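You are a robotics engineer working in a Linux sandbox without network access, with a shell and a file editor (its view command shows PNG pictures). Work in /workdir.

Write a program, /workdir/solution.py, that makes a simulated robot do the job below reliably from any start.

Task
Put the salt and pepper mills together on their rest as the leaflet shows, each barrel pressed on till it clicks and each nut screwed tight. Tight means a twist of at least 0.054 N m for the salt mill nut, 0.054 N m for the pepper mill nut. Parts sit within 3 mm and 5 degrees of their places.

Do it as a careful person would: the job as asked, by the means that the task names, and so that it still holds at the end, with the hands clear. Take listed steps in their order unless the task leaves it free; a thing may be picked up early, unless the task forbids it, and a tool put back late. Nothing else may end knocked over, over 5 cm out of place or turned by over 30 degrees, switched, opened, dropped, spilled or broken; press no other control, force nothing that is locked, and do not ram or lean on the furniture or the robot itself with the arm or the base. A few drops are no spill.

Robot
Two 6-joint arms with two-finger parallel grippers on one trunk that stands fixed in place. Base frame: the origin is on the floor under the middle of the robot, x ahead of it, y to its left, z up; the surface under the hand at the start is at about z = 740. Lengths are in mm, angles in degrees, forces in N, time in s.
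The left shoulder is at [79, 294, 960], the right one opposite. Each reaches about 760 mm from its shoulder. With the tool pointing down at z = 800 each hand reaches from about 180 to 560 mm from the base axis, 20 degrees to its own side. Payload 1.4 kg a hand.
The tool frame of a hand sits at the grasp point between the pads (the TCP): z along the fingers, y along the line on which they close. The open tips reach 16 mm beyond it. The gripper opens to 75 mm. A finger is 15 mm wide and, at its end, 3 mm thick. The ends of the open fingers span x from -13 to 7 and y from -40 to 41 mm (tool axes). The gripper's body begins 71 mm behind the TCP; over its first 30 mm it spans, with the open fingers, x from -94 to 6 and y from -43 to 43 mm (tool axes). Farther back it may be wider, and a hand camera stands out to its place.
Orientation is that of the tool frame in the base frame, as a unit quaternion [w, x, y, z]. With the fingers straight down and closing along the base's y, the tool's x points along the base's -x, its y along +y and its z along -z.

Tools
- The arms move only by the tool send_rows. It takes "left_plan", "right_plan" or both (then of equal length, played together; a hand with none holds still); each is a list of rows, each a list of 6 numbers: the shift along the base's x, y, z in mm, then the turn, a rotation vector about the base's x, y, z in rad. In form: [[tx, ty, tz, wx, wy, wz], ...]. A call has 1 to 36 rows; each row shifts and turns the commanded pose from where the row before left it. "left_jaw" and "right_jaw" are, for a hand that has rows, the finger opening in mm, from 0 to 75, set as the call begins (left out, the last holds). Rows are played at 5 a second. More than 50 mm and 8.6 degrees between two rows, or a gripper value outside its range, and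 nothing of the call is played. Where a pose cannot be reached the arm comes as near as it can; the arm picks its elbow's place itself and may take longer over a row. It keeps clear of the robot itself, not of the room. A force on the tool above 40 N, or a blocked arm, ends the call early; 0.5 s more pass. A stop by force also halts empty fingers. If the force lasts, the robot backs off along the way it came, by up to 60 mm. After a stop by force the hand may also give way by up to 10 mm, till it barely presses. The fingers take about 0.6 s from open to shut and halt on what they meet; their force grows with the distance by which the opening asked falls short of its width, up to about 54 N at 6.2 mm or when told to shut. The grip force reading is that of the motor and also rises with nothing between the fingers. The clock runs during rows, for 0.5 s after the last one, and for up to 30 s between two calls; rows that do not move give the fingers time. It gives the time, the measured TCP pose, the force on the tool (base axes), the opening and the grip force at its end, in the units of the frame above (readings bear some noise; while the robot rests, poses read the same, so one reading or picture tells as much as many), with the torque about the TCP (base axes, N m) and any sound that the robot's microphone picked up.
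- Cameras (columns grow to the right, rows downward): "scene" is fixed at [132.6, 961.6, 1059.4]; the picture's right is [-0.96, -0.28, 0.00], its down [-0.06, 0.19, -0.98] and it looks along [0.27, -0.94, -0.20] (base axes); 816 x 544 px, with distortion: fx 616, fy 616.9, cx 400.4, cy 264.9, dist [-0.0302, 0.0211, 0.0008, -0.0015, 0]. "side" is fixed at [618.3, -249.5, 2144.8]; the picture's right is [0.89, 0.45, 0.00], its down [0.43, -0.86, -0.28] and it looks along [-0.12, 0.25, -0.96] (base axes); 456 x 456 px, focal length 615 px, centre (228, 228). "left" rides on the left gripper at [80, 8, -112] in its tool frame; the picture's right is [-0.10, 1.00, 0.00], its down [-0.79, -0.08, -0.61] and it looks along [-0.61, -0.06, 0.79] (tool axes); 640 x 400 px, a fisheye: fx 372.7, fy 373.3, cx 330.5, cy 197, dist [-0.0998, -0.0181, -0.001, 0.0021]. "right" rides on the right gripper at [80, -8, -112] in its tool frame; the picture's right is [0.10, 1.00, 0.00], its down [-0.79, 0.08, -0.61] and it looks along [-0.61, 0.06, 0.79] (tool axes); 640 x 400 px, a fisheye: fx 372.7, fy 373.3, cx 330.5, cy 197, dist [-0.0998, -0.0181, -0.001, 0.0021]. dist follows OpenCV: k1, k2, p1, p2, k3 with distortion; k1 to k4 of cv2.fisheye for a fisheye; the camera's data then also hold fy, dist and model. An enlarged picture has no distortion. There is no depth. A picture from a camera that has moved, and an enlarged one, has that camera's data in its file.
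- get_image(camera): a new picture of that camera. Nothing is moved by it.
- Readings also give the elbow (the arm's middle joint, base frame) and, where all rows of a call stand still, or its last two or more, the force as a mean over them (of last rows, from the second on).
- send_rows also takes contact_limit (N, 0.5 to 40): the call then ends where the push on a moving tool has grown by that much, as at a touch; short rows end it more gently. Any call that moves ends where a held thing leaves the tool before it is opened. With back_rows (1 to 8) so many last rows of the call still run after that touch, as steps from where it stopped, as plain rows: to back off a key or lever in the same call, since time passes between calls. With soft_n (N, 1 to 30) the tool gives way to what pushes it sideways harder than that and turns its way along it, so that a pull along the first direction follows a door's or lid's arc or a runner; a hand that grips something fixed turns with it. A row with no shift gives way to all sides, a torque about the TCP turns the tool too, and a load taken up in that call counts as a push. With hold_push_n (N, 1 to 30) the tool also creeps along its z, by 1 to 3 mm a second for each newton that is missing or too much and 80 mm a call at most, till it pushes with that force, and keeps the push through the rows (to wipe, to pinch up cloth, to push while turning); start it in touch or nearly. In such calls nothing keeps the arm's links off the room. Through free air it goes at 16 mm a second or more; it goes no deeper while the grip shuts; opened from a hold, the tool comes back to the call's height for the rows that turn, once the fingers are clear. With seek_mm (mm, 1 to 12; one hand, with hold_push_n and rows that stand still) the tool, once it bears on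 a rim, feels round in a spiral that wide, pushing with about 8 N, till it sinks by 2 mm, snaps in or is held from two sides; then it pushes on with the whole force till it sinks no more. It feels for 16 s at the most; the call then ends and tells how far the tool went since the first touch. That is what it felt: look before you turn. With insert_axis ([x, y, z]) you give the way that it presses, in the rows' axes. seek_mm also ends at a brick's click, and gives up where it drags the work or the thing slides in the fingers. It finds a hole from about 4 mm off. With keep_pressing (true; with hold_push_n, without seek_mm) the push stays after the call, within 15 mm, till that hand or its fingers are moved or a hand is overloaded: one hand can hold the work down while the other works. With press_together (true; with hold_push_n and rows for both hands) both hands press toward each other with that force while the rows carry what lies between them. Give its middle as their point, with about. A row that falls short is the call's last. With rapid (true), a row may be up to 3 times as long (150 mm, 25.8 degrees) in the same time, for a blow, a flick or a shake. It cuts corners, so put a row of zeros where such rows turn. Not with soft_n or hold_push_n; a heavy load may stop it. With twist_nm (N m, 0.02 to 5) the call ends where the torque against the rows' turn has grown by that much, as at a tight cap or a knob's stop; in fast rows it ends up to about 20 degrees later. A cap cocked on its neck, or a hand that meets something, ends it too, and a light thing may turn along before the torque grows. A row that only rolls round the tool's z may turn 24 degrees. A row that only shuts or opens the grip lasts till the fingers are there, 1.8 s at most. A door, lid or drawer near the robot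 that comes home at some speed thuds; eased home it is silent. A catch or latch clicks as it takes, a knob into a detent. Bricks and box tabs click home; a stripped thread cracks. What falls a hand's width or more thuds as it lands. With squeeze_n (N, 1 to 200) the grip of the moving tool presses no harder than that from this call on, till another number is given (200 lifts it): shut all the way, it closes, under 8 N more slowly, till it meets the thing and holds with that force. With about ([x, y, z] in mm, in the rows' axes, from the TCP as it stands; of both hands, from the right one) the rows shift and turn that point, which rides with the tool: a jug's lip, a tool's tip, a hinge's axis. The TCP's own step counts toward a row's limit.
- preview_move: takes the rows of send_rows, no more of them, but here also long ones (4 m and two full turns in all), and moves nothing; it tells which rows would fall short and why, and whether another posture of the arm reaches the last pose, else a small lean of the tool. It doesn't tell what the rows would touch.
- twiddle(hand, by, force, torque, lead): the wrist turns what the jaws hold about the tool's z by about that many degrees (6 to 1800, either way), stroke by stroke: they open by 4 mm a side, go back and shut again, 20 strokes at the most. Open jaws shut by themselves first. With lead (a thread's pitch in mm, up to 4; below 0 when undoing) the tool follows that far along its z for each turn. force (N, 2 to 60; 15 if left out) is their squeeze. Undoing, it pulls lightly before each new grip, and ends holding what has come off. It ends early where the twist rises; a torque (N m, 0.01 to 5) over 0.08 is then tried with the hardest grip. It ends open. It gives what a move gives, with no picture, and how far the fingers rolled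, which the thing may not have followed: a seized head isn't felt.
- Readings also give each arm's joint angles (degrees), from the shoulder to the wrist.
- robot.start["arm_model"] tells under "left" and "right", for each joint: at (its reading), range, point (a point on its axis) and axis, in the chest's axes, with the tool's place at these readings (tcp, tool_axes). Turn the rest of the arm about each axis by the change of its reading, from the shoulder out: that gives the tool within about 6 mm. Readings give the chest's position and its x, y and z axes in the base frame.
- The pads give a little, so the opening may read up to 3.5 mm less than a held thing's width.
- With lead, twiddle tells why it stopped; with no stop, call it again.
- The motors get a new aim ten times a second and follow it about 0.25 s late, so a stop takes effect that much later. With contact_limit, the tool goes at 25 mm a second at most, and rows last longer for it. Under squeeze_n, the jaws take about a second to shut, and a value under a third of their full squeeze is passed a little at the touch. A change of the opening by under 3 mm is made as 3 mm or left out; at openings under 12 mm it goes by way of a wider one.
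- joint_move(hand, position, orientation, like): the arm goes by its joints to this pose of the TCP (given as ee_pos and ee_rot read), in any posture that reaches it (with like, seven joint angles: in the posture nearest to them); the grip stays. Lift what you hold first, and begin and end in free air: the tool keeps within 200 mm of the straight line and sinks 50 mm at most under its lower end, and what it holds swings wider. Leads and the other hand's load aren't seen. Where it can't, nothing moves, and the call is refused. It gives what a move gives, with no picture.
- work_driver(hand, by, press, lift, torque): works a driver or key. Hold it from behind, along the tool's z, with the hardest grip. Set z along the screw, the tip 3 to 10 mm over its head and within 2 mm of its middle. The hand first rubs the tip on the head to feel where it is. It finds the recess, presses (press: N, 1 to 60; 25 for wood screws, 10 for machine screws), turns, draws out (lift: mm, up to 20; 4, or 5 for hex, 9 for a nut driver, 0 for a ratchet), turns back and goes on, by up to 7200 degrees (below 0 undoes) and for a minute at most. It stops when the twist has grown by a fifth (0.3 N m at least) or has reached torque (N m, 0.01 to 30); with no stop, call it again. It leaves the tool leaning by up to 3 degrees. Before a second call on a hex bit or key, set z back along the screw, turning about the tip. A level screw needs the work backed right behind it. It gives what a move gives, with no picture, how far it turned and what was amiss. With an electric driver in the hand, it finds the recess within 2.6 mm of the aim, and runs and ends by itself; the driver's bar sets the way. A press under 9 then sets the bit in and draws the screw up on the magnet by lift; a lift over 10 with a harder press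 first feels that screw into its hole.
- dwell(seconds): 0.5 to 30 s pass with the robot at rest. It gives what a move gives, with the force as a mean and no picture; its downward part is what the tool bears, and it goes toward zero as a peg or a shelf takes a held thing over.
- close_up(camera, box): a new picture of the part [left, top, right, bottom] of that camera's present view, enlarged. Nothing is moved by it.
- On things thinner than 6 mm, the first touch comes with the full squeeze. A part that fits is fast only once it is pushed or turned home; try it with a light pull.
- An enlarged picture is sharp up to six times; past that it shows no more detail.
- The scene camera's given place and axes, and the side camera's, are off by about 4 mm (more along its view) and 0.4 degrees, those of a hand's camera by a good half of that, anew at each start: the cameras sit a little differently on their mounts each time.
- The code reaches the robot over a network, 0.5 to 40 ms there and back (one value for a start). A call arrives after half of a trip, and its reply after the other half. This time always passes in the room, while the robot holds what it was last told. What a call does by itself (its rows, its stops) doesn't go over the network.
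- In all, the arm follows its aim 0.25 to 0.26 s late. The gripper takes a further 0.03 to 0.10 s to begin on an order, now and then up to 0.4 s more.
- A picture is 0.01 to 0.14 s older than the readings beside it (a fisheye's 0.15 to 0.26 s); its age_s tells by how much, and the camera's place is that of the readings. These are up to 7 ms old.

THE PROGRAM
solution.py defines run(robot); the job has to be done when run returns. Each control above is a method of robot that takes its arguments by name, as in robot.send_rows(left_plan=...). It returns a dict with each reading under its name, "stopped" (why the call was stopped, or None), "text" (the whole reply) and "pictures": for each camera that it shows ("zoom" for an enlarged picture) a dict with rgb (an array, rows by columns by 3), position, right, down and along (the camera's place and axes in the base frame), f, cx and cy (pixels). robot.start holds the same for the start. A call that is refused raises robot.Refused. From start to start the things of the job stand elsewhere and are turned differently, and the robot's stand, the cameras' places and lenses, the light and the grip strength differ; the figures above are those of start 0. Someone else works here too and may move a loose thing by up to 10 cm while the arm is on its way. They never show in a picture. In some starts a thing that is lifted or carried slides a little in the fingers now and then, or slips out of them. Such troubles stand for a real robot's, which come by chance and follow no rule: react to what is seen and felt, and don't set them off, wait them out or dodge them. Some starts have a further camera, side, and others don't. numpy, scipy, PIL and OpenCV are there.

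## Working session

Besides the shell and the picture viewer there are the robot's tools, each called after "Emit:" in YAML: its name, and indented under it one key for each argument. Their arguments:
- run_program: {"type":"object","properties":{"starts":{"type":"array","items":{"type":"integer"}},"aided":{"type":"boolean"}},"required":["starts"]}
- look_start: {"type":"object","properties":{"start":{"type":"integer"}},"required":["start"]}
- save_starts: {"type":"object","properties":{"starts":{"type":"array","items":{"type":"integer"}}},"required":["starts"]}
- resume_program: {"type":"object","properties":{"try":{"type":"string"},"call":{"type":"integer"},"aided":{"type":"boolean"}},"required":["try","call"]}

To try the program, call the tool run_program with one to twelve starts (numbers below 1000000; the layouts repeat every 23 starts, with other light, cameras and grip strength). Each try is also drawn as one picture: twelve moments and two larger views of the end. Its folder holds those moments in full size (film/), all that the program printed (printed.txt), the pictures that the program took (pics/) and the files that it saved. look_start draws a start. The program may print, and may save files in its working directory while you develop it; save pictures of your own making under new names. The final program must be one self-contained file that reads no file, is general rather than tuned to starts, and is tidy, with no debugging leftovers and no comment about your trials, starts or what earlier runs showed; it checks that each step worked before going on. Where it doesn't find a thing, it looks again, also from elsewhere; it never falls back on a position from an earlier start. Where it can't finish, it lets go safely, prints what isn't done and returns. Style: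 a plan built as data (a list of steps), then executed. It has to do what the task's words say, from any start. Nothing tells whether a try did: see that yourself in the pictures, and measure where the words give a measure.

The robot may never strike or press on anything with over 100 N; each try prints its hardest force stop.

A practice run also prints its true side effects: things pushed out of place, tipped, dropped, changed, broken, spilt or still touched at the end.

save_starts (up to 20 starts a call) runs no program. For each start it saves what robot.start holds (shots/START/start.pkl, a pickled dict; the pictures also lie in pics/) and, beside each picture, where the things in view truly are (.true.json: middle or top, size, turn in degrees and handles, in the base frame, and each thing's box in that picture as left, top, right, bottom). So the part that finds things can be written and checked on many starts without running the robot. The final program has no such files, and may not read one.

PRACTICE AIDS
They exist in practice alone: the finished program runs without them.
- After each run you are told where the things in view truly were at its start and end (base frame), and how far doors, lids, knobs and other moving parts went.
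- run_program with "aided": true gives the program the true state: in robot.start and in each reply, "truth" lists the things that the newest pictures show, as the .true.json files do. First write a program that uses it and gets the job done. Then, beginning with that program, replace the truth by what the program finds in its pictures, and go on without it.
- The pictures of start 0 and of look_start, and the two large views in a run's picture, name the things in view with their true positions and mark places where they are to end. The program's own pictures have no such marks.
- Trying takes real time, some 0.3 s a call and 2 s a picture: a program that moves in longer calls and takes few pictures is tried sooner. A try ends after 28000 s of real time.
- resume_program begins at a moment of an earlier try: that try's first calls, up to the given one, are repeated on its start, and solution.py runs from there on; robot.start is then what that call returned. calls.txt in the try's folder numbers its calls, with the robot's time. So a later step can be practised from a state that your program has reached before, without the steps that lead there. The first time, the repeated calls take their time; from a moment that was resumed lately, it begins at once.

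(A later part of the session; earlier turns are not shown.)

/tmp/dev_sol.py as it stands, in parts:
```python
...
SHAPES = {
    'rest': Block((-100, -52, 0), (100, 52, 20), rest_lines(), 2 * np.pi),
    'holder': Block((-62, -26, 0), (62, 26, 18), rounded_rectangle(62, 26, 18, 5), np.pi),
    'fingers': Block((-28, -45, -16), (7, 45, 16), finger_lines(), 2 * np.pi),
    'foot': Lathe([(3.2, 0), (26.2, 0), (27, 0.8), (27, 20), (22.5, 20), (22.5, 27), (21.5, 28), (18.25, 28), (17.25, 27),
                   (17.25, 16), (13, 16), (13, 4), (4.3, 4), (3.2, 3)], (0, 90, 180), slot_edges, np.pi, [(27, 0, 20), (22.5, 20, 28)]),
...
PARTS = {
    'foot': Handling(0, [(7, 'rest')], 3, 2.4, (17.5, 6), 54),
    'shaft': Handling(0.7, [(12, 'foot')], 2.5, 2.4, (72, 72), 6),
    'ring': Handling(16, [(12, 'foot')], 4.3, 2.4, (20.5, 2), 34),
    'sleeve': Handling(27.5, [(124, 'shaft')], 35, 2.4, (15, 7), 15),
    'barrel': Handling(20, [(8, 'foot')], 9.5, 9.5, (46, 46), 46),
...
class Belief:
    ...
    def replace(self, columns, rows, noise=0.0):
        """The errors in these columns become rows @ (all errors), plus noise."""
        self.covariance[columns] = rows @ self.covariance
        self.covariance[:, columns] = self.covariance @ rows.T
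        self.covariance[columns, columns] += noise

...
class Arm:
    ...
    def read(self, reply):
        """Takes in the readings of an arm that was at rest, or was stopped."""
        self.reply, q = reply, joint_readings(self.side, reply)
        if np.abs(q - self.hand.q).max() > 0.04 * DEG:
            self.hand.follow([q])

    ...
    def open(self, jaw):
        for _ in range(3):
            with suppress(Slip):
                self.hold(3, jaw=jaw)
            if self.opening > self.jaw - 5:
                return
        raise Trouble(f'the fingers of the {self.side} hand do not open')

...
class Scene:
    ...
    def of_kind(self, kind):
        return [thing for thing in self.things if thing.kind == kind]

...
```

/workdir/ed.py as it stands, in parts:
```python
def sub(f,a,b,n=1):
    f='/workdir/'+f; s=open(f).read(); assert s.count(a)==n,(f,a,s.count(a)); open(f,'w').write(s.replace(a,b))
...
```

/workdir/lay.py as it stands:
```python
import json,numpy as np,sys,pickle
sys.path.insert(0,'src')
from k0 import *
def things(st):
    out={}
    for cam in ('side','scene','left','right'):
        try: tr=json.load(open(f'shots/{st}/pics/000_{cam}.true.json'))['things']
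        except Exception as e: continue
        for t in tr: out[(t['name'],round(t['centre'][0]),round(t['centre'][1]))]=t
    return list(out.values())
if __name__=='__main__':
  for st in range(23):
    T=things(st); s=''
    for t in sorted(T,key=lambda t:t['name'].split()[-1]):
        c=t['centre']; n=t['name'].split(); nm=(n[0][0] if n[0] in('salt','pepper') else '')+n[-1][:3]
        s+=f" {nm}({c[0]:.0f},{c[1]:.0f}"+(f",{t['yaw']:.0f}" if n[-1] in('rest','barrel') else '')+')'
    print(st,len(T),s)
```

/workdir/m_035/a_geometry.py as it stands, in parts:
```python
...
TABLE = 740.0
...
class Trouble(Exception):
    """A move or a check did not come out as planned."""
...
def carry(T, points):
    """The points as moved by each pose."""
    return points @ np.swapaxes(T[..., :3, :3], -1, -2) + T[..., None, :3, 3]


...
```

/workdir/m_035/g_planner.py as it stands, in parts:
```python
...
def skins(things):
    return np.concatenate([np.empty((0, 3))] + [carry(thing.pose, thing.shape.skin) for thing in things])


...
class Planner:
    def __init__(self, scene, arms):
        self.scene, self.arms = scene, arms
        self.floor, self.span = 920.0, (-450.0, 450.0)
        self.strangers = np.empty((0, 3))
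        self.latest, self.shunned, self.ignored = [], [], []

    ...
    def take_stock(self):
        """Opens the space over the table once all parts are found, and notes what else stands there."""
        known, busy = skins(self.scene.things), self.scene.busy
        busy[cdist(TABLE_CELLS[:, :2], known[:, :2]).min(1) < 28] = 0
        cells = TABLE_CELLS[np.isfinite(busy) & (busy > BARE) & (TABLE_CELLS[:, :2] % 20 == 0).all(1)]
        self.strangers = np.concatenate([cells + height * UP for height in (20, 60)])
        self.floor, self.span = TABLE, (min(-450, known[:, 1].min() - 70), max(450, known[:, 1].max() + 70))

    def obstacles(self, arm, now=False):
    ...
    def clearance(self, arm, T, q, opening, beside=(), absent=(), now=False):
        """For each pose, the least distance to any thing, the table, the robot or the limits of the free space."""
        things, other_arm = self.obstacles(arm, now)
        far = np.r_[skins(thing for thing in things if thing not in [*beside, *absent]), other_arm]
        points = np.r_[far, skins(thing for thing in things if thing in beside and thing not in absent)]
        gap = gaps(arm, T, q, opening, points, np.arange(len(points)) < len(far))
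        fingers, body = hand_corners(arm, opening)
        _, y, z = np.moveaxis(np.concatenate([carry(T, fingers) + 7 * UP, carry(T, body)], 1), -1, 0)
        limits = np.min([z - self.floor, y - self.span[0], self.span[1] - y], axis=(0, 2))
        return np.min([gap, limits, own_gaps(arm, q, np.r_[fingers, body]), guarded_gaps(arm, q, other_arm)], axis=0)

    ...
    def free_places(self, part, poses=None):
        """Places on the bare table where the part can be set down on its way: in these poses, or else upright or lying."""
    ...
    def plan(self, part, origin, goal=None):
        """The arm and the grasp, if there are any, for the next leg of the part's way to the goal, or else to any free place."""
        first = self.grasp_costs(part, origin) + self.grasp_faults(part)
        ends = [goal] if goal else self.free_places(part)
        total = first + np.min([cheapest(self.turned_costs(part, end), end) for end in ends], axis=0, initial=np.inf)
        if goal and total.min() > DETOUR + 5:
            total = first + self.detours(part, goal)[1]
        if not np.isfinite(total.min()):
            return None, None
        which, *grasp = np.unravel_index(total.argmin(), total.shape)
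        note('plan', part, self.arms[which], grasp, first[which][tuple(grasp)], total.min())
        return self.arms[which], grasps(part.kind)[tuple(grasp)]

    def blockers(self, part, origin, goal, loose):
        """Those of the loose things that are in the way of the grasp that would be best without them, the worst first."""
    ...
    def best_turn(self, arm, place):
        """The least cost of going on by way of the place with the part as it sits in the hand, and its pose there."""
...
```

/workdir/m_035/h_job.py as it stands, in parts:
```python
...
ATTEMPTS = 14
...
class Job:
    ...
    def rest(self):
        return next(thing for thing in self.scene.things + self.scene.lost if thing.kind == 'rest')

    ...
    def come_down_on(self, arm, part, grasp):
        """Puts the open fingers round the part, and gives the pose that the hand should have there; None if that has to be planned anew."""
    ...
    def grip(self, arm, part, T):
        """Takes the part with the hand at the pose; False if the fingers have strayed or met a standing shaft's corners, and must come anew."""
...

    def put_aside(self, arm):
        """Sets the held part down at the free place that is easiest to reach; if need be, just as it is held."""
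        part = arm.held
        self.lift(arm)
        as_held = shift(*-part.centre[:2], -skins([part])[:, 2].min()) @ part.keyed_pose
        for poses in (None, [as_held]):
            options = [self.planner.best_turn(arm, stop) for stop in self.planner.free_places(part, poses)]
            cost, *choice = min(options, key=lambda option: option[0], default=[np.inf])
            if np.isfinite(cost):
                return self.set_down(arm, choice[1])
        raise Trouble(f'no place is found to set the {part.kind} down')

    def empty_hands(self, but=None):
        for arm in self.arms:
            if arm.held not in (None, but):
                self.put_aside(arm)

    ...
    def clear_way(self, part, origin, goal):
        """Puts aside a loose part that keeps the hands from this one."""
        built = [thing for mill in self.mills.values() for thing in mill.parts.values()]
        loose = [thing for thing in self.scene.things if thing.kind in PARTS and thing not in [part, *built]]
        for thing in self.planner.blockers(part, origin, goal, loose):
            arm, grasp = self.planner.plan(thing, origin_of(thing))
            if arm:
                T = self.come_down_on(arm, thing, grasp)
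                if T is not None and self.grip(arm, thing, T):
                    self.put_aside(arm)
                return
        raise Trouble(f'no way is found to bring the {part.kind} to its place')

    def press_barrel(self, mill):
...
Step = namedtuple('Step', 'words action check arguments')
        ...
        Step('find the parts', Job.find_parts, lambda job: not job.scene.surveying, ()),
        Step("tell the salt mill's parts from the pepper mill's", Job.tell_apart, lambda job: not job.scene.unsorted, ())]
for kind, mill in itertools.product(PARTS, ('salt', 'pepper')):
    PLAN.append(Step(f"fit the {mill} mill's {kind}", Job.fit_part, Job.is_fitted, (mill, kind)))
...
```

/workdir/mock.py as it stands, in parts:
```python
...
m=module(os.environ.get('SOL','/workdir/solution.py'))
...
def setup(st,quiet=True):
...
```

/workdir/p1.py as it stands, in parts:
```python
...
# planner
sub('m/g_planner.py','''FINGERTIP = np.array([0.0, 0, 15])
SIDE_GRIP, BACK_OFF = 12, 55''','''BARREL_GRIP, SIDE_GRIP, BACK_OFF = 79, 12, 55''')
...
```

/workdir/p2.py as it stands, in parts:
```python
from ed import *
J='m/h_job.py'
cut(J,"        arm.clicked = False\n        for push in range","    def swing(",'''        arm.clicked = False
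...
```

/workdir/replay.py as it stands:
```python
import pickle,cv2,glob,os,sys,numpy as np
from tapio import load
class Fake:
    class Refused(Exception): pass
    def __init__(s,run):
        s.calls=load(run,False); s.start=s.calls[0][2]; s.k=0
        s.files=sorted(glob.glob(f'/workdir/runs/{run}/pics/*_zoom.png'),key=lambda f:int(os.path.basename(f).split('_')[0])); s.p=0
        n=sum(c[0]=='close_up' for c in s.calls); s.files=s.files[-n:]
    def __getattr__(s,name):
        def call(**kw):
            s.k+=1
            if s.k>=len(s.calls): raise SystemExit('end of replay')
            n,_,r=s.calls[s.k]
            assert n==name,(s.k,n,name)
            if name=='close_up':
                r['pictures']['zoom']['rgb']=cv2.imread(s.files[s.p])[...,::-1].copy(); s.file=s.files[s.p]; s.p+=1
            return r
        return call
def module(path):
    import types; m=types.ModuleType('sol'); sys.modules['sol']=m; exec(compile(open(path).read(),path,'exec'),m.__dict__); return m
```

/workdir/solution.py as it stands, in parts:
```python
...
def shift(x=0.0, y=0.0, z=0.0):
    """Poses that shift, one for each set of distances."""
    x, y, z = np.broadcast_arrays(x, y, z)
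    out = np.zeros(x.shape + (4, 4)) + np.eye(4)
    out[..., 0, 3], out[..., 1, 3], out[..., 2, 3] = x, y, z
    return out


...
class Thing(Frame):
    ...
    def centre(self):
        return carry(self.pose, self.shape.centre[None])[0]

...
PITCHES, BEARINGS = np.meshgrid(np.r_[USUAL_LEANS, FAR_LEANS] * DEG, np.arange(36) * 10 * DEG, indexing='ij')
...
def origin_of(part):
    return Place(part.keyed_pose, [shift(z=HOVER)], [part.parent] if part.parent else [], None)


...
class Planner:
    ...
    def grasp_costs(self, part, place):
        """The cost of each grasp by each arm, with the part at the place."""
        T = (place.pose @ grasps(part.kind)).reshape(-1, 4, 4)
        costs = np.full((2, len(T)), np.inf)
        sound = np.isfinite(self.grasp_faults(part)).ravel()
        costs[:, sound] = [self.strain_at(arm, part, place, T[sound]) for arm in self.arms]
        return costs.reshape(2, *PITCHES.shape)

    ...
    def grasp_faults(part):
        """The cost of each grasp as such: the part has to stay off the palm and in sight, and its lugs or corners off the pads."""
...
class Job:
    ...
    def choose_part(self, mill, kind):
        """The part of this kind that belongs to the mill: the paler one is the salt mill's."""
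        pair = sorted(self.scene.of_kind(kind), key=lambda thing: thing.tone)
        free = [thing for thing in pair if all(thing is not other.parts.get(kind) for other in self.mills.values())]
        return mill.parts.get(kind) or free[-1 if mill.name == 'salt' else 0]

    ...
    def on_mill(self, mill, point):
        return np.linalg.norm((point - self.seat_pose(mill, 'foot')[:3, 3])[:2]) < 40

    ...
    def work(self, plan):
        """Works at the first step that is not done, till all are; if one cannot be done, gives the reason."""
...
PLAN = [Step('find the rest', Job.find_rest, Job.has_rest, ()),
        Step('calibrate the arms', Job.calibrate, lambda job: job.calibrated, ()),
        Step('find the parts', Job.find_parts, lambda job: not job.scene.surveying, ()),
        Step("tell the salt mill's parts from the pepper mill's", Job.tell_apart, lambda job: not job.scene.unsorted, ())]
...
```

```bash
cd /workdir && cat > t272.py <<'E'
import sys,time,numpy as np
from mock import *
st=int(sys.argv[1])
robot,job=setup(st)
for mill in job.mills.values(): print(mill.name, job.on_mill(mill,np.zeros(3)) if 0 else '')
m.note=lambda *a:None
plan=m.PLAN[3:]
k=[i for i,s in enumerate(plan) if 'head' in s.arguments][0]
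t=time.time(); print(job.work(plan[:k]),time.time()-t)
part,goal=job.choose_part(job.mills['salt'],'head'),job.goal(job.mills['salt'],'head')
P=job.planner
base=part.local.copy()
for dx,dy in ((0,0),(3,0),(-3,0),(0,3),(0,-3),(6,0),(-6,0)):
    part.local=m.shift(dx,dy,0)@base
    c=P.grasp_costs(part,m.origin_of(part))+P.grasp_faults(part)
    i=np.unravel_index(c.argmin(),c.shape)
    print(dx,dy,part.centre.round(),np.isfinite(c).sum((1,2)),c.min().round(1),i,(m.PITCHES[i[1:]]/m.DEG).round(),(m.BEARINGS[i[1:]]/m.DEG).round())
E
ls shots | tr '\n' ' '; timeout 100 python3 t272.py 19; sed -n 2247,2276p solution.py; sed -n 2047,2082p solution.py; sed -n 1862,1922p solution.py; grep -n "^PARTS" -A14 solution.py; grep -n "HOVER\b.*=\|ATTEMPTS =" solution.py | head -3
```

```text
0 1 10 11 12 13 14 15 16 17 18 19 2 20 21 22 23 24 25 26 27 28 29 3 30 31 32 33 4 5 6 7 8 9 salt 
pepper 
None 54.26182961463928
0 0 [645.  93. 758.] [ 0 10] 6.0 (np.int64(1), np.int64(52), np.int64(19)) 51.0 190.0
3 0 [648.  93. 758.] [ 0 13] 4.3 (np.int64(1), np.int64(52), np.int64(19)) 51.0 190.0
-3 0 [642.  93. 758.] [ 0 10] 8.4 (np.int64(1), np.int64(33), np.int64(19)) 48.0 190.0
0 3 [645.  96. 758.] [ 0 15] 5.4 (np.int64(1), np.int64(52), np.int64(19)) 51.0 190.0
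0 -3 [645.  90. 758.] [0 9] 6.7 (np.int64(1), np.int64(52), np.int64(19)) 51.0 190.0
6 0 [651.  93. 758.] [ 0 12] 4.1 (np.int64(1), np.int64(52), np.int64(19)) 51.0 190.0
-6 0 [639.  93. 758.] [0 6] 7.9 (np.int64(1), np.int64(51), np.int64(19)) 45.0 190.0
    def seat_pose(self, mill, kind):
        """Where the part belongs, turned as its key asks."""
        guide = {'ring': 'foot', 'head': 'shaft'}.get(kind)
        T = self.rest.pose @ mill.recess @ shift(z=PARTS[kind].seat)
        return shift(*T[:3, 3]) @ spin(2, heading(mill.parts[guide].keyed_pose) if guide else 0.0)

    def on_mill(self, mill, point):
        return np.linalg.norm((point - self.seat_pose(mill, 'foot')[:3, 3])[:2]) < 40

    def standing(self, mill):
        return [self.rest, *mill.parts.values()]

    @staticmethod
    def approach(kind):
        """The height above its seat at which the part is brought over the mill."""
        return LOOK_ABOVE + {'foot': RECESS, 'shaft': SHAPES['foot'].height}.get(kind, SHAFT_TIP) - PARTS[kind].seat

    def goal(self, mill, kind):
        handling, T = PARTS[kind], self.seat_pose(mill, kind)
        onward = np.zeros(len(TURNS))
        motions = shift(z=np.array([0.5, 1]) * (self.approach(kind) + 10 - handling.slides))
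        if kind in ('ring', 'head'):
            onward[np.abs(wrap(BEARINGS[0], SHAPES[kind].key_period)) > 0.01] = np.inf
        if kind == 'foot':
            out = min((T[:3, 3] - shoulder(side) for side in SIDES), key=np.linalg.norm)
            onward = (wrap(BEARINGS[0] - np.arctan2(out[1], out[0]), np.pi) / (40 * DEG)) ** 2
        if kind == 'nut':
            motions = [motions[-1], *first_stroke(T[:3, 3])]
        return Place(shift(z=handling.slides) @ T, motions, self.standing(mill), onward)

    def find_parts(self):
        """Surveys the table, and tours it while parts are missing. The last tour gives dismissed finds a second chance."""
        for arm in self.survey(lambda arm, _: arm.parked):
            self.scene.scan(arm, USUAL_RESTINGS)
        missing = self.sift()
        for aside, restings, afresh in ((0, USUAL_RESTINGS, False), (-45, ALL_RESTINGS, False), (30, USUAL_RESTINGS, True)):
            if not missing:
                break
            self.scene.decoys = [decoy for decoy in self.scene.decoys if decoy.kind in missing and not afresh]
            for arm in self.tour(MIDDLE, aside):
                self.scene.scan(arm, [(kind, resting) for kind, resting in restings if kind in missing])
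                missing = self.sift()
                if not missing:
                    break
        if missing:
            raise Hopeless(f'a {missing[0]} is not found')
        self.planner.take_stock()
        self.scene.surveying = False

    def tell_apart(self):
        """Looks from more sides at each loose part whose tone is poorly read or close to that of its twin."""
        for kind in sorted(self.scene.unsorted - set(self.mills['salt'].parts)):
            pair = self.scene.of_kind(kind)
            for aside, part in itertools.product((0, -40, 40), pair):
                if sum(weight for _, weight in part.tones) < 0.4 or np.ptp([twin.tone for twin in pair]) < TONE_GAPS[kind]:
                    self.look_again(part, aside)
        self.scene.unsorted.clear()

    def choose_part(self, mill, kind):
        """The part of this kind that belongs to the mill: the paler one is the salt mill's."""
        pair = sorted(self.scene.of_kind(kind), key=lambda thing: thing.tone)
        free = [thing for thing in pair if all(thing is not other.parts.get(kind) for other in self.mills.values())]
        return mill.parts.get(kind) or free[-1 if mill.name == 'salt' else 0]

    # -- taking and setting down

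def first_stroke(centre):
    """The motions of the hand in the stroke that starts a nut on its thread."""
    return swung(centre, -FIRST_STROKE * np.array([1, 2, 3]) / 3)


class Mill:
    def __init__(self, name, x):
        self.name, self.recess = name, shift(x, 9.5, 13)
        self.parts, self.presses = {}, 0
        self.clicked = self.latched = self.snug = self.tight = False

    def covers(self, part):
        """Whether the part is in this mill, with a later one on over it."""
        return part in list(filter(None, map(self.parts.get, PARTS)))[:-1]


class Job:
    def __init__(self, robot):
        belief, self.troubles = Belief(), (Trouble, robot.Refused, ValueError, LookupError)
        self.arms = [Arm(robot, belief, side) for side in ('right', 'left')]
        self.arms[0].other, self.arms[1].other = self.arms[::-1]
        self.scene = Scene(belief, self.arms)
        self.planner = Planner(self.scene, self.arms)
        self.mills = {'salt': Mill('salt', -50), 'pepper': Mill('pepper', 50)}
        self.calibrated = self.looked_over = False

    @property
    def rest(self):
        return next(thing for thing in self.scene.things + self.scene.lost if thing.kind == 'rest')

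    # -- getting about

    def travel(self, arm, T, jaw=None):
        """Goes to the pose once the other arm is out of the way."""
        if not arm.other.parked and not arm.other.held:
            try:
                self.park(arm.other)
            except NoPath:
                self.park(arm)
                self.park(arm.other)
        self.go(arm, T, jaw)

    def go(self, arm, T, jaw=None):
        """Goes to the pose. The fingers are set as it leaves or, if they have no room there, as it arrives."""
        jaw = None if jaw == arm.jaw else jaw
        late = jaw is not None and min(self.planner.room(arm, arm.hand.pose, opening) for opening in (jaw, arm.opening)) < 10
        corners, paces = self.planner.route(arm, T, arm.opening if late or jaw is None else jaw)
        arm.drop_trim()
        arm.move(corners, paces, 0 if late else 2, jaw=None if late else jaw)
        if np.linalg.norm(arm.miss(T)) > 25:
            raise Trouble(f'something holds the {arm.side} hand back')
        if late:
            arm.hold(3, jaw=jaw)
        arm.rebase(0.5)

    def park(self, arm):
        self.go(arm, parking(arm.side))
        arm.parked = True

    # -- finding the things

488:PARTS = {
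489-    'foot': Handling(0, [(7, 'rest')], 3, 2.4, (17.5, 6), 54),
490-    'shaft': Handling(0.7, [(12, 'foot')], 2.5, 2.4, (72, 72), 6),
491-    'ring': Handling(16, [(12, 'foot')], 4.3, 2.4, (20.5, 2), 34),
492-    'sleeve': Handling(27.5, [(124, 'shaft')], 35, 2.4, (15, 7), 15),
493-    'barrel': Handling(20, [(8, 'foot')], 9.5, 9.5, (46, 46), 46),
494-    'collar': Handling(97, [(54, 'shaft'), (7, 'barrel')], 3.5, 2.4, (20, -1.5), 28),
495-    'head': Handling(107, [(44, 'shaft')], 5, 2.4, (14, 12), 52),
496-    'nut': Handling(143, [(8, 'head')], 5.9, 7.3, (12, 8), 19.6),
497-}
498-HOVER, RECESS, SHAFT_TIP = 40, 7, 151
499-
500-
501-# ---------------------------------------------------------------- pictures and model fitting
502-
498:HOVER, RECESS, SHAFT_TIP = 40, 7, 151
1859:ATTEMPTS = 14
2087:        self.travel(arm, shift(z=HOVER) @ planned, WITHIN_FLANGE if part.kind == 'collar' and tilt(part.pose) < 25 * DEG else jaw)
```

```bash
cd /workdir && cp -r m m_037 && cat > fix37.py <<'E'
from ed import sub
g,h='m/g_planner.py','m/h_job.py'
sub(g,"""        self.strangers = np.empty((0, 3))
""","""        self.strangers = self.foreseen = np.empty((0, 3))
""")
sub(g,"""        self.floor, self.span = TABLE, (min(-450, known[:, 1].min() - 70), max(450, known[:, 1].max() + 70))
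""","""        self.floor = TABLE
        self.take_in(self.scene.things)

    def take_in(self, things):
        \"\"\"Widens the free space so far that the hands have room beside the things.\"\"\"
        across = skins(things)[:, 1]
        self.span = min(self.span[0], across.min() - 70), max(self.span[1], across.max() + 70)

    @contextmanager
    def foreseeing(self, points):
        \"\"\"Counts the points as obstacles for a while.\"\"\"
        before, self.foreseen = self.foreseen, points
        try:
            yield
        finally:
            self.foreseen = before
""")
sub(g,"not in [*beside, *absent]), other_arm]\n        points = np.r_[far,","not in [*beside, *absent]), other_arm, self.foreseen]\n        points = np.r_[far,")
sub(g,"""        first = self.grasp_costs(part, origin) + self.grasp_faults(part)
""","""        self.take_in([part])
        first = self.grasp_costs(part, origin) + self.grasp_faults(part)
""")
sub(h,"""    def put_aside(self, arm):
        \"\"\"Sets the held part down at the free place that is easiest to reach; if need be, just as it is held.\"\"\"""","""    def put_aside(self, arm, foreseen=np.empty((0, 3))):
        \"\"\"Sets the held part down at the free place that is easiest to reach past the foreseen points; if need be, just as it is held.\"\"\"""")
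sub(h,"""            options = [self.planner.best_turn(arm, stop) for stop in self.planner.free_places(part, poses)]
""","""            with self.planner.foreseeing(foreseen):
                options = [self.planner.best_turn(arm, stop) for stop in self.planner.free_places(part, poses)]
""")
sub(h,"""    def empty_hands(self, but=None):""","""    def move_aside(self, part, foreseen=np.empty((0, 3))):
        \"\"\"Sets about moving a loose part to a free place; False if no hand can take it there.\"\"\"
        arm, grasp = self.planner.plan(part, origin_of(part))
        if arm:
            T = self.come_down_on(arm, part, grasp)
            if T is not None and self.grip(arm, part, T):
                self.put_aside(arm, foreseen)
        return arm is not None

    def empty_hands(self, but=None):""")
sub(h,"""        for thing in self.planner.blockers(part, origin, goal, loose):
            arm, grasp = self.planner.plan(thing, origin_of(thing))
            if arm:
                T = self.come_down_on(arm, thing, grasp)
                if T is not None and self.grip(arm, thing, T):
                    self.put_aside(arm)
                return
        raise Trouble(f'no way is found to bring the {part.kind} to its place')
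""","""        if not any(map(self.move_aside, self.planner.blockers(part, origin, goal, loose))):
            raise Trouble(f'no way is found to bring the {part.kind} to its place')

    def mills_by(self, kind):
        \"\"\"Points on both mills as they will stand with the parts of this kind on.\"\"\"
        kinds = list(PARTS)[:list(PARTS).index(kind) + 1]
        return np.concatenate([carry(self.rest.pose @ mill.recess @ shift(z=PARTS[each].seat), SHAPES[each].skin)
                               for mill in self.mills.values() for each in kinds])

    def is_shut_in(self, part):
        \"\"\"Whether the mills will take away all but a few of the grasps of this loose part before its turn comes.\"\"\"
        if part.kind not in list(PARTS)[2:] or cdist(self.mills_by(part.kind)[:, :2], [part.centre[:2]]).min() > 150:
            return False
        with self.planner.foreseeing(self.mills_by(part.kind)):
            later = self.planner.count_grasps(part)
        return later < FEW_GRASPS and later < self.planner.count_grasps(part) / 3

    def clear_round_rest(self):
        \"\"\"Moves away one part that the mills would shut in. It is a precaution, so it is given up after some tries.\"\"\"
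        self.empty_hands()
        self.clearings -= 1
        shut_in = filter(self.is_shut_in, list(self.scene.things))
        if not any(self.move_aside(part, self.mills_by(part.kind)) for part in shut_in):
            self.clearings = 0
""")
sub(g,"""    @staticmethod
    def grasp_faults(part):""","""    def count_grasps(self, part):
        \"\"\"In how many ways the part can be taken where it lies.\"\"\"
        return np.isfinite(self.grasp_costs(part, origin_of(part))).sum()

    @staticmethod
    def grasp_faults(part):""")
sub(h,"        self.calibrated = self.looked_over = False\n","        self.calibrated = self.looked_over = False\n        self.clearings = ATTEMPTS // 2\n")
sub(h,"ATTEMPTS = 14\n","ATTEMPTS, FEW_GRASPS = 14, 25\n")
sub(h,"lambda job: not job.scene.unsorted, ())]","lambda job: not job.scene.unsorted, ()),\n        Step('move away what the mills would shut in', Job.clear_round_rest, lambda job: not job.clearings, ())]")
E
python3 fix37.py; sed -n 1,24p m/a_geometry.py; sed -i 's/^from collections import \(.*\)$/from collections import \1\nfrom contextlib import contextmanager/' m/a_geometry.py; cat build.py; cat x5.py; python3 build.py final; cat > t23.py <<'E'
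import sys,time,numpy as np
from mock import *
m.note=lambda *a:None
for st in map(int,sys.argv[1].split(',')):
    robot,job=setup(st); P=job.planner; out=[]; t=time.time()
    for part in job.scene.things:
        if part.kind not in list(m.PARTS)[2:] or m.cdist(job.mills_by(part.kind)[:, :2], [part.centre[:2]]).min() > 150: continue
        with P.foreseeing(job.mills_by(part.kind)): n=P.count_grasps(part)
        if n<80: out.append(f'{part.kind}{part.centre[:2].round()} {n}/{P.count_grasps(part)}')
    print(st,f'{time.time()-t:.0f}s',out,flush=True)
E
(OMP_NUM_THREADS=1 timeout 75 python3 t23.py 19,22,0,1,2,3,4,5,6,7,8,9 > a.txt 2>&1 & OMP_NUM_THREADS=1 timeout 75 python3 t23.py 10,11,12,13,14,15,16,17,18,20,21 > b.txt 2>&1; wait); cat a.txt b.txt
```

```text
"""Put the salt and pepper mills together on their rest.

The hand cameras find the parts by fitting edge models to enlarged pictures. The same fits calibrate
the soft arms as they work. The job is a list of steps; each is planned, done and then checked by eye.
Lengths are in mm, forces in N and angles in rad unless a name says otherwise.
"""
import itertools
import re
from collections import Counter, namedtuple
from contextlib import contextmanager, suppress

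import cv2
import numpy as np
from scipy.linalg import block_diag
from scipy.ndimage import gaussian_filter1d
from scipy.spatial import ConvexHull, cKDTree
from scipy.spatial.distance import cdist
from scipy.spatial.transform import Rotation

DEG = np.pi / 180
TABLE = 740.0
UP = np.array([0.0, 0.0, 1.0])


import sys,glob,re
# usage: build.py final | build.py driver.py LAST [run step]
src=''
for f in sorted(glob.glob('/workdir/m/[a-z]_*.py')):
    src+=re.sub(r'^from [a-z]_\w+ import \*\n','',open(f).read(),flags=re.M)
if sys.argv[1]=='final':
    src=re.sub(r'^ *note\(.*\)\n','',src,flags=re.M)
else:
    R=(sys.argv[3],int(sys.argv[4])) if len(sys.argv)>3 else None
    src+='\n'+open('/workdir/dev.py').read()+f'\nLAST={sys.argv[2]}\nRESUME={R!r}\n'+open('/workdir/'+sys.argv[1]).read()
    if R:
        import pickle; print('resume at call',pickle.load(open(f'/workdir/runs/{R[0]}/ck_{R[1]}.pkl','rb')))
open('/workdir/solution.py','w').write(src); compile(src,'solution.py','exec'); print(len(src.split('\n')),'lines')
def run(robot):
    STATE['limit']=LAST
    if RESUME: job=restore(robot,f'/workdir/runs/{RESUME[0]}/ck_{RESUME[1]}.pkl')
    else: job=Job(Tap(robot))
    try:
        reason=job.work(PLAN)
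        log('END',reason); print('FAIL' if reason else 'DONE',STATE['k'],reason)
        if reason: STATE['limit']=1e9; job.scene.lost.clear(); job.work(PLAN[-1:])
    except Exception as e:
        log(traceback.format_exc()[-1200:]); print('CRASH',STATE['k'],repr(e))
    print(f'real {time.time()-T0:.0f}',STATE['tap'].n,'calls; troubles',STATE.get('troubles',0))
2710 lines
19 1s ['head[645.  93.] 11/71']
22 2s ['collar[627.  94.] 75/132']
0 2s []
1 2s []
2 1s ['sleeve[645. -40.] 39/51', 'barrel[537. 277.] 54/62']
3 2s ['nut[559. -36.] 76/215']
4 2s ['barrel[627.  44.] 31/69', 'barrel[ 598. -206.] 7/24', 'nut[644. -91.] 36/58']
5 2s ['head[615.  95.] 68/148']
6 2s []
7 3s []
8 2s []
9 2s ['nut[679.  -7.] 20/20']
10 1s []
11 2s []
12 2s []
13 2s ['head[604. -25.] 34/157', 'barrel[ 622. -124.] 13/44']
14 1s []
15 1s ['collar[622. 156.] 52/135']
16 2s ['sleeve[ 617. -301.] 18/39', 'barrel[ 634. -175.] 7/28']
17 2s ['ring[642. -35.] 70/112']
18 2s []
20 2s []
21 2s ['collar[622.  50.] 67/148']
```

```bash
cd /workdir && sed -i '/^from contextlib import contextmanager$/d' m/a_geometry.py && python3 - <<'E'
from ed import sub
import re
h='m/h_job.py'
s=open(h).read()
a,b=s.index('    def mills_by(self'),s.index("            self.clearings = 0\n")+len("            self.clearings = 0\n")
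s=s[:a]+'''    def mills_before(self, mill, kind):
        """Points on both mills as they will stand when this part's turn comes."""
        return np.concatenate([carry(self.rest.pose @ self.mills[name].recess @ shift(z=PARTS[each].seat), SHAPES[each].skin)
                               for each, name in ORDER[:ORDER.index((kind, mill))]])

    def clear_round_rest(self):
        """Moves away one part of whose grasps the mills would leave only a few. As a precaution, it is given up after some tries."""
        self.empty_hands()
        self.clearings -= 1
        for kind, mill in ORDER[ORDER.index(('ring', 'salt')):]:
            part, foreseen = self.choose_part(self.mills[mill], kind), self.mills_before(mill, kind)
            with self.planner.foreseeing(foreseen):
                left = self.planner.count_grasps(part)
            if left < FEW_GRASPS and left < self.planner.count_grasps(part) / 4 and self.move_aside(part, foreseen):
                return
        self.clearings = 0
'''+s[b:]
s=s.replace("ATTEMPTS, FEW_GRASPS = 14, 25\n","ATTEMPTS, FEW_GRASPS = 14, 25\nORDER = list(itertools.product(PARTS, ('salt', 'pepper')))\n")
s=s.replace("for kind, mill in itertools.product(PARTS, ('salt', 'pepper')):","for kind, mill in ORDER:")
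open(h,'w').write(s)
E
grep -n "contextlib" m/*.py; python3 build.py final; cat > t23.py <<'E'
import sys,time,numpy as np
from mock import *
m.note=lambda *a:None
for st in map(int,sys.argv[1].split(',')):
    robot,job=setup(st); P=job.planner; out=[]; t=time.time()
    for kind,mill in m.ORDER[4:]:
        part=job.choose_part(job.mills[mill],kind)
        with P.foreseeing(job.mills_before(mill,kind)): n=P.count_grasps(part)
        if n<25: out.append(f'{mill} {part.kind}{part.centre[:2].round()} {n}/{P.count_grasps(part)}')
    print(st,f'{time.time()-t:.0f}s',out,flush=True)
E
cat > t275.py <<'E'
from mock import *
m.note=lambda *a:None
robot,job=setup(19); t=time.time()
print(job.work(m.PLAN[3:5]),[x.centre.round() for x in job.scene.of_kind('head')],job.clearings,time.time()-t,flush=True)
robot,job=setup(22); P=job.planner
part=job.choose_part(job.mills['salt'],'ring'); part.local=m.shift(738-part.centre[0],447-part.centre[1],0)@part.local
print(P.span,P.count_grasps(part)); print(P.plan(part,m.origin_of(part))[0].side,P.span,P.count_grasps(part))
E
(OMP_NUM_THREADS=1 timeout 60 python3 t23.py 19,4,13,16,2,5,9,22 > a.txt 2>&1 & OMP_NUM_THREADS=1 timeout 60 python3 t275.py > b.txt 2>&1; wait); cat a.txt b.txt; grep -H "^real" runs/036*/printed.txt | cut -c1-70; ls -l --time-style=+%T runs/036*/printed.txt | awk '{print $6,$7}'
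```

```text
m/a_geometry.py:10:from contextlib import contextmanager, suppress
2705 lines
19 4s ['pepper barrel[ 756. -187.] 22/22', 'salt head[645.  93.] 11/71']
4 3s ['pepper barrel[ 598. -206.] 11/24']
13 3s ['pepper barrel[ 622. -124.] 18/44']
16 3s ['salt sleeve[ 617. -301.] 18/39', 'salt barrel[ 634. -175.] 9/28']
2 3s []
5 3s ['pepper barrel[ 733. -145.] 11/11']
9 3s ['salt nut[679.  -7.] 20/20']
22 2s []
None [array([430., 240., 758.]), array([298.,  20., 758.])] 0 20.455874919891357
(-450.0, np.float64(465.45891421526204)) 0
left (-450.0, np.float64(538.2907634779438)) 42
runs/036_start254/printed.txt:real 4305 1628 calls; troubles 1
runs/036_start256/printed.txt:real 3932 1503 calls; troubles 0
runs/036_start257/printed.txt:real 4316 1561 calls; troubles 3
runs/036_start258/printed.txt:real 3835 1525 calls; troubles 1
runs/036_start259/printed.txt:real 3920 1439 calls; troubles 0
runs/036_start263/printed.txt:real 3837 1355 calls; troubles 0
runs/036_start265/printed.txt:real 3898 1501 calls; troubles 1
runs/036_start267/printed.txt:real 3734 1486 calls; troubles 2
runs/036_start268/printed.txt:real 4459 1623 calls; troubles 0
runs/036_start271/printed.txt:real 4370 1495 calls; troubles 0
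03:44:46 runs/036_start254/printed.txt
03:38:37 runs/036_start256/printed.txt
03:45:26 runs/036_start257/printed.txt
03:37:34 runs/036_start258/printed.txt
03:38:54 runs/036_start259/printed.txt
03:37:01 runs/036_start263/printed.txt
03:38:36 runs/036_start265/printed.txt
03:36:22 runs/036_start267/printed.txt
03:48:29 runs/036_start268/printed.txt
03:45:53 runs/036_start271/printed.txt
```

```bash
cd /workdir && cp solution.py final_038.py && python3 - <<'E'
import time,calendar
limit=int(calendar.timegm((2026,12,26,6,12,0))-time.time()-20)
open('solution.py','a').write(f'''

import time as _t
_run, _aside = run, Job.move_aside


def _told(job, part, *rest):
    print('moving aside', part.kind, part.centre.round())
    return _aside(job, part, *rest)


Job.move_aside = _told


def run(robot):
    begun = _t.time()

    class Guard:
        def __getattr__(self, name):
            if _t.time() - begun > {limit}:
                raise TimeoutError('practice time is up')
            return getattr(robot, name)
    _run(Guard())
''')
print(limit)
E
python3 -m py_compile solution.py && grep -n "robot\.[a-zA-Z_]*" -o final_038.py | sort -t: -k2 | tr '\n' ' '; grep -n "robot\.send_rows\|robot\.close_up" final_038.py
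```

```text
3811
1016:robot.Refused 1901:robot.Refused 1103:robot.close_up 1017:robot.joint_move 998:robot.send_rows 958:robot.start 959:robot.start 961:robot.start 998:            self.reply = self.robot.send_rows(**{f'{self.side}_plan': rows}, **options)
1103:            picture = self.robot.close_up(camera=self.side, box=box)['pictures']['zoom']
```

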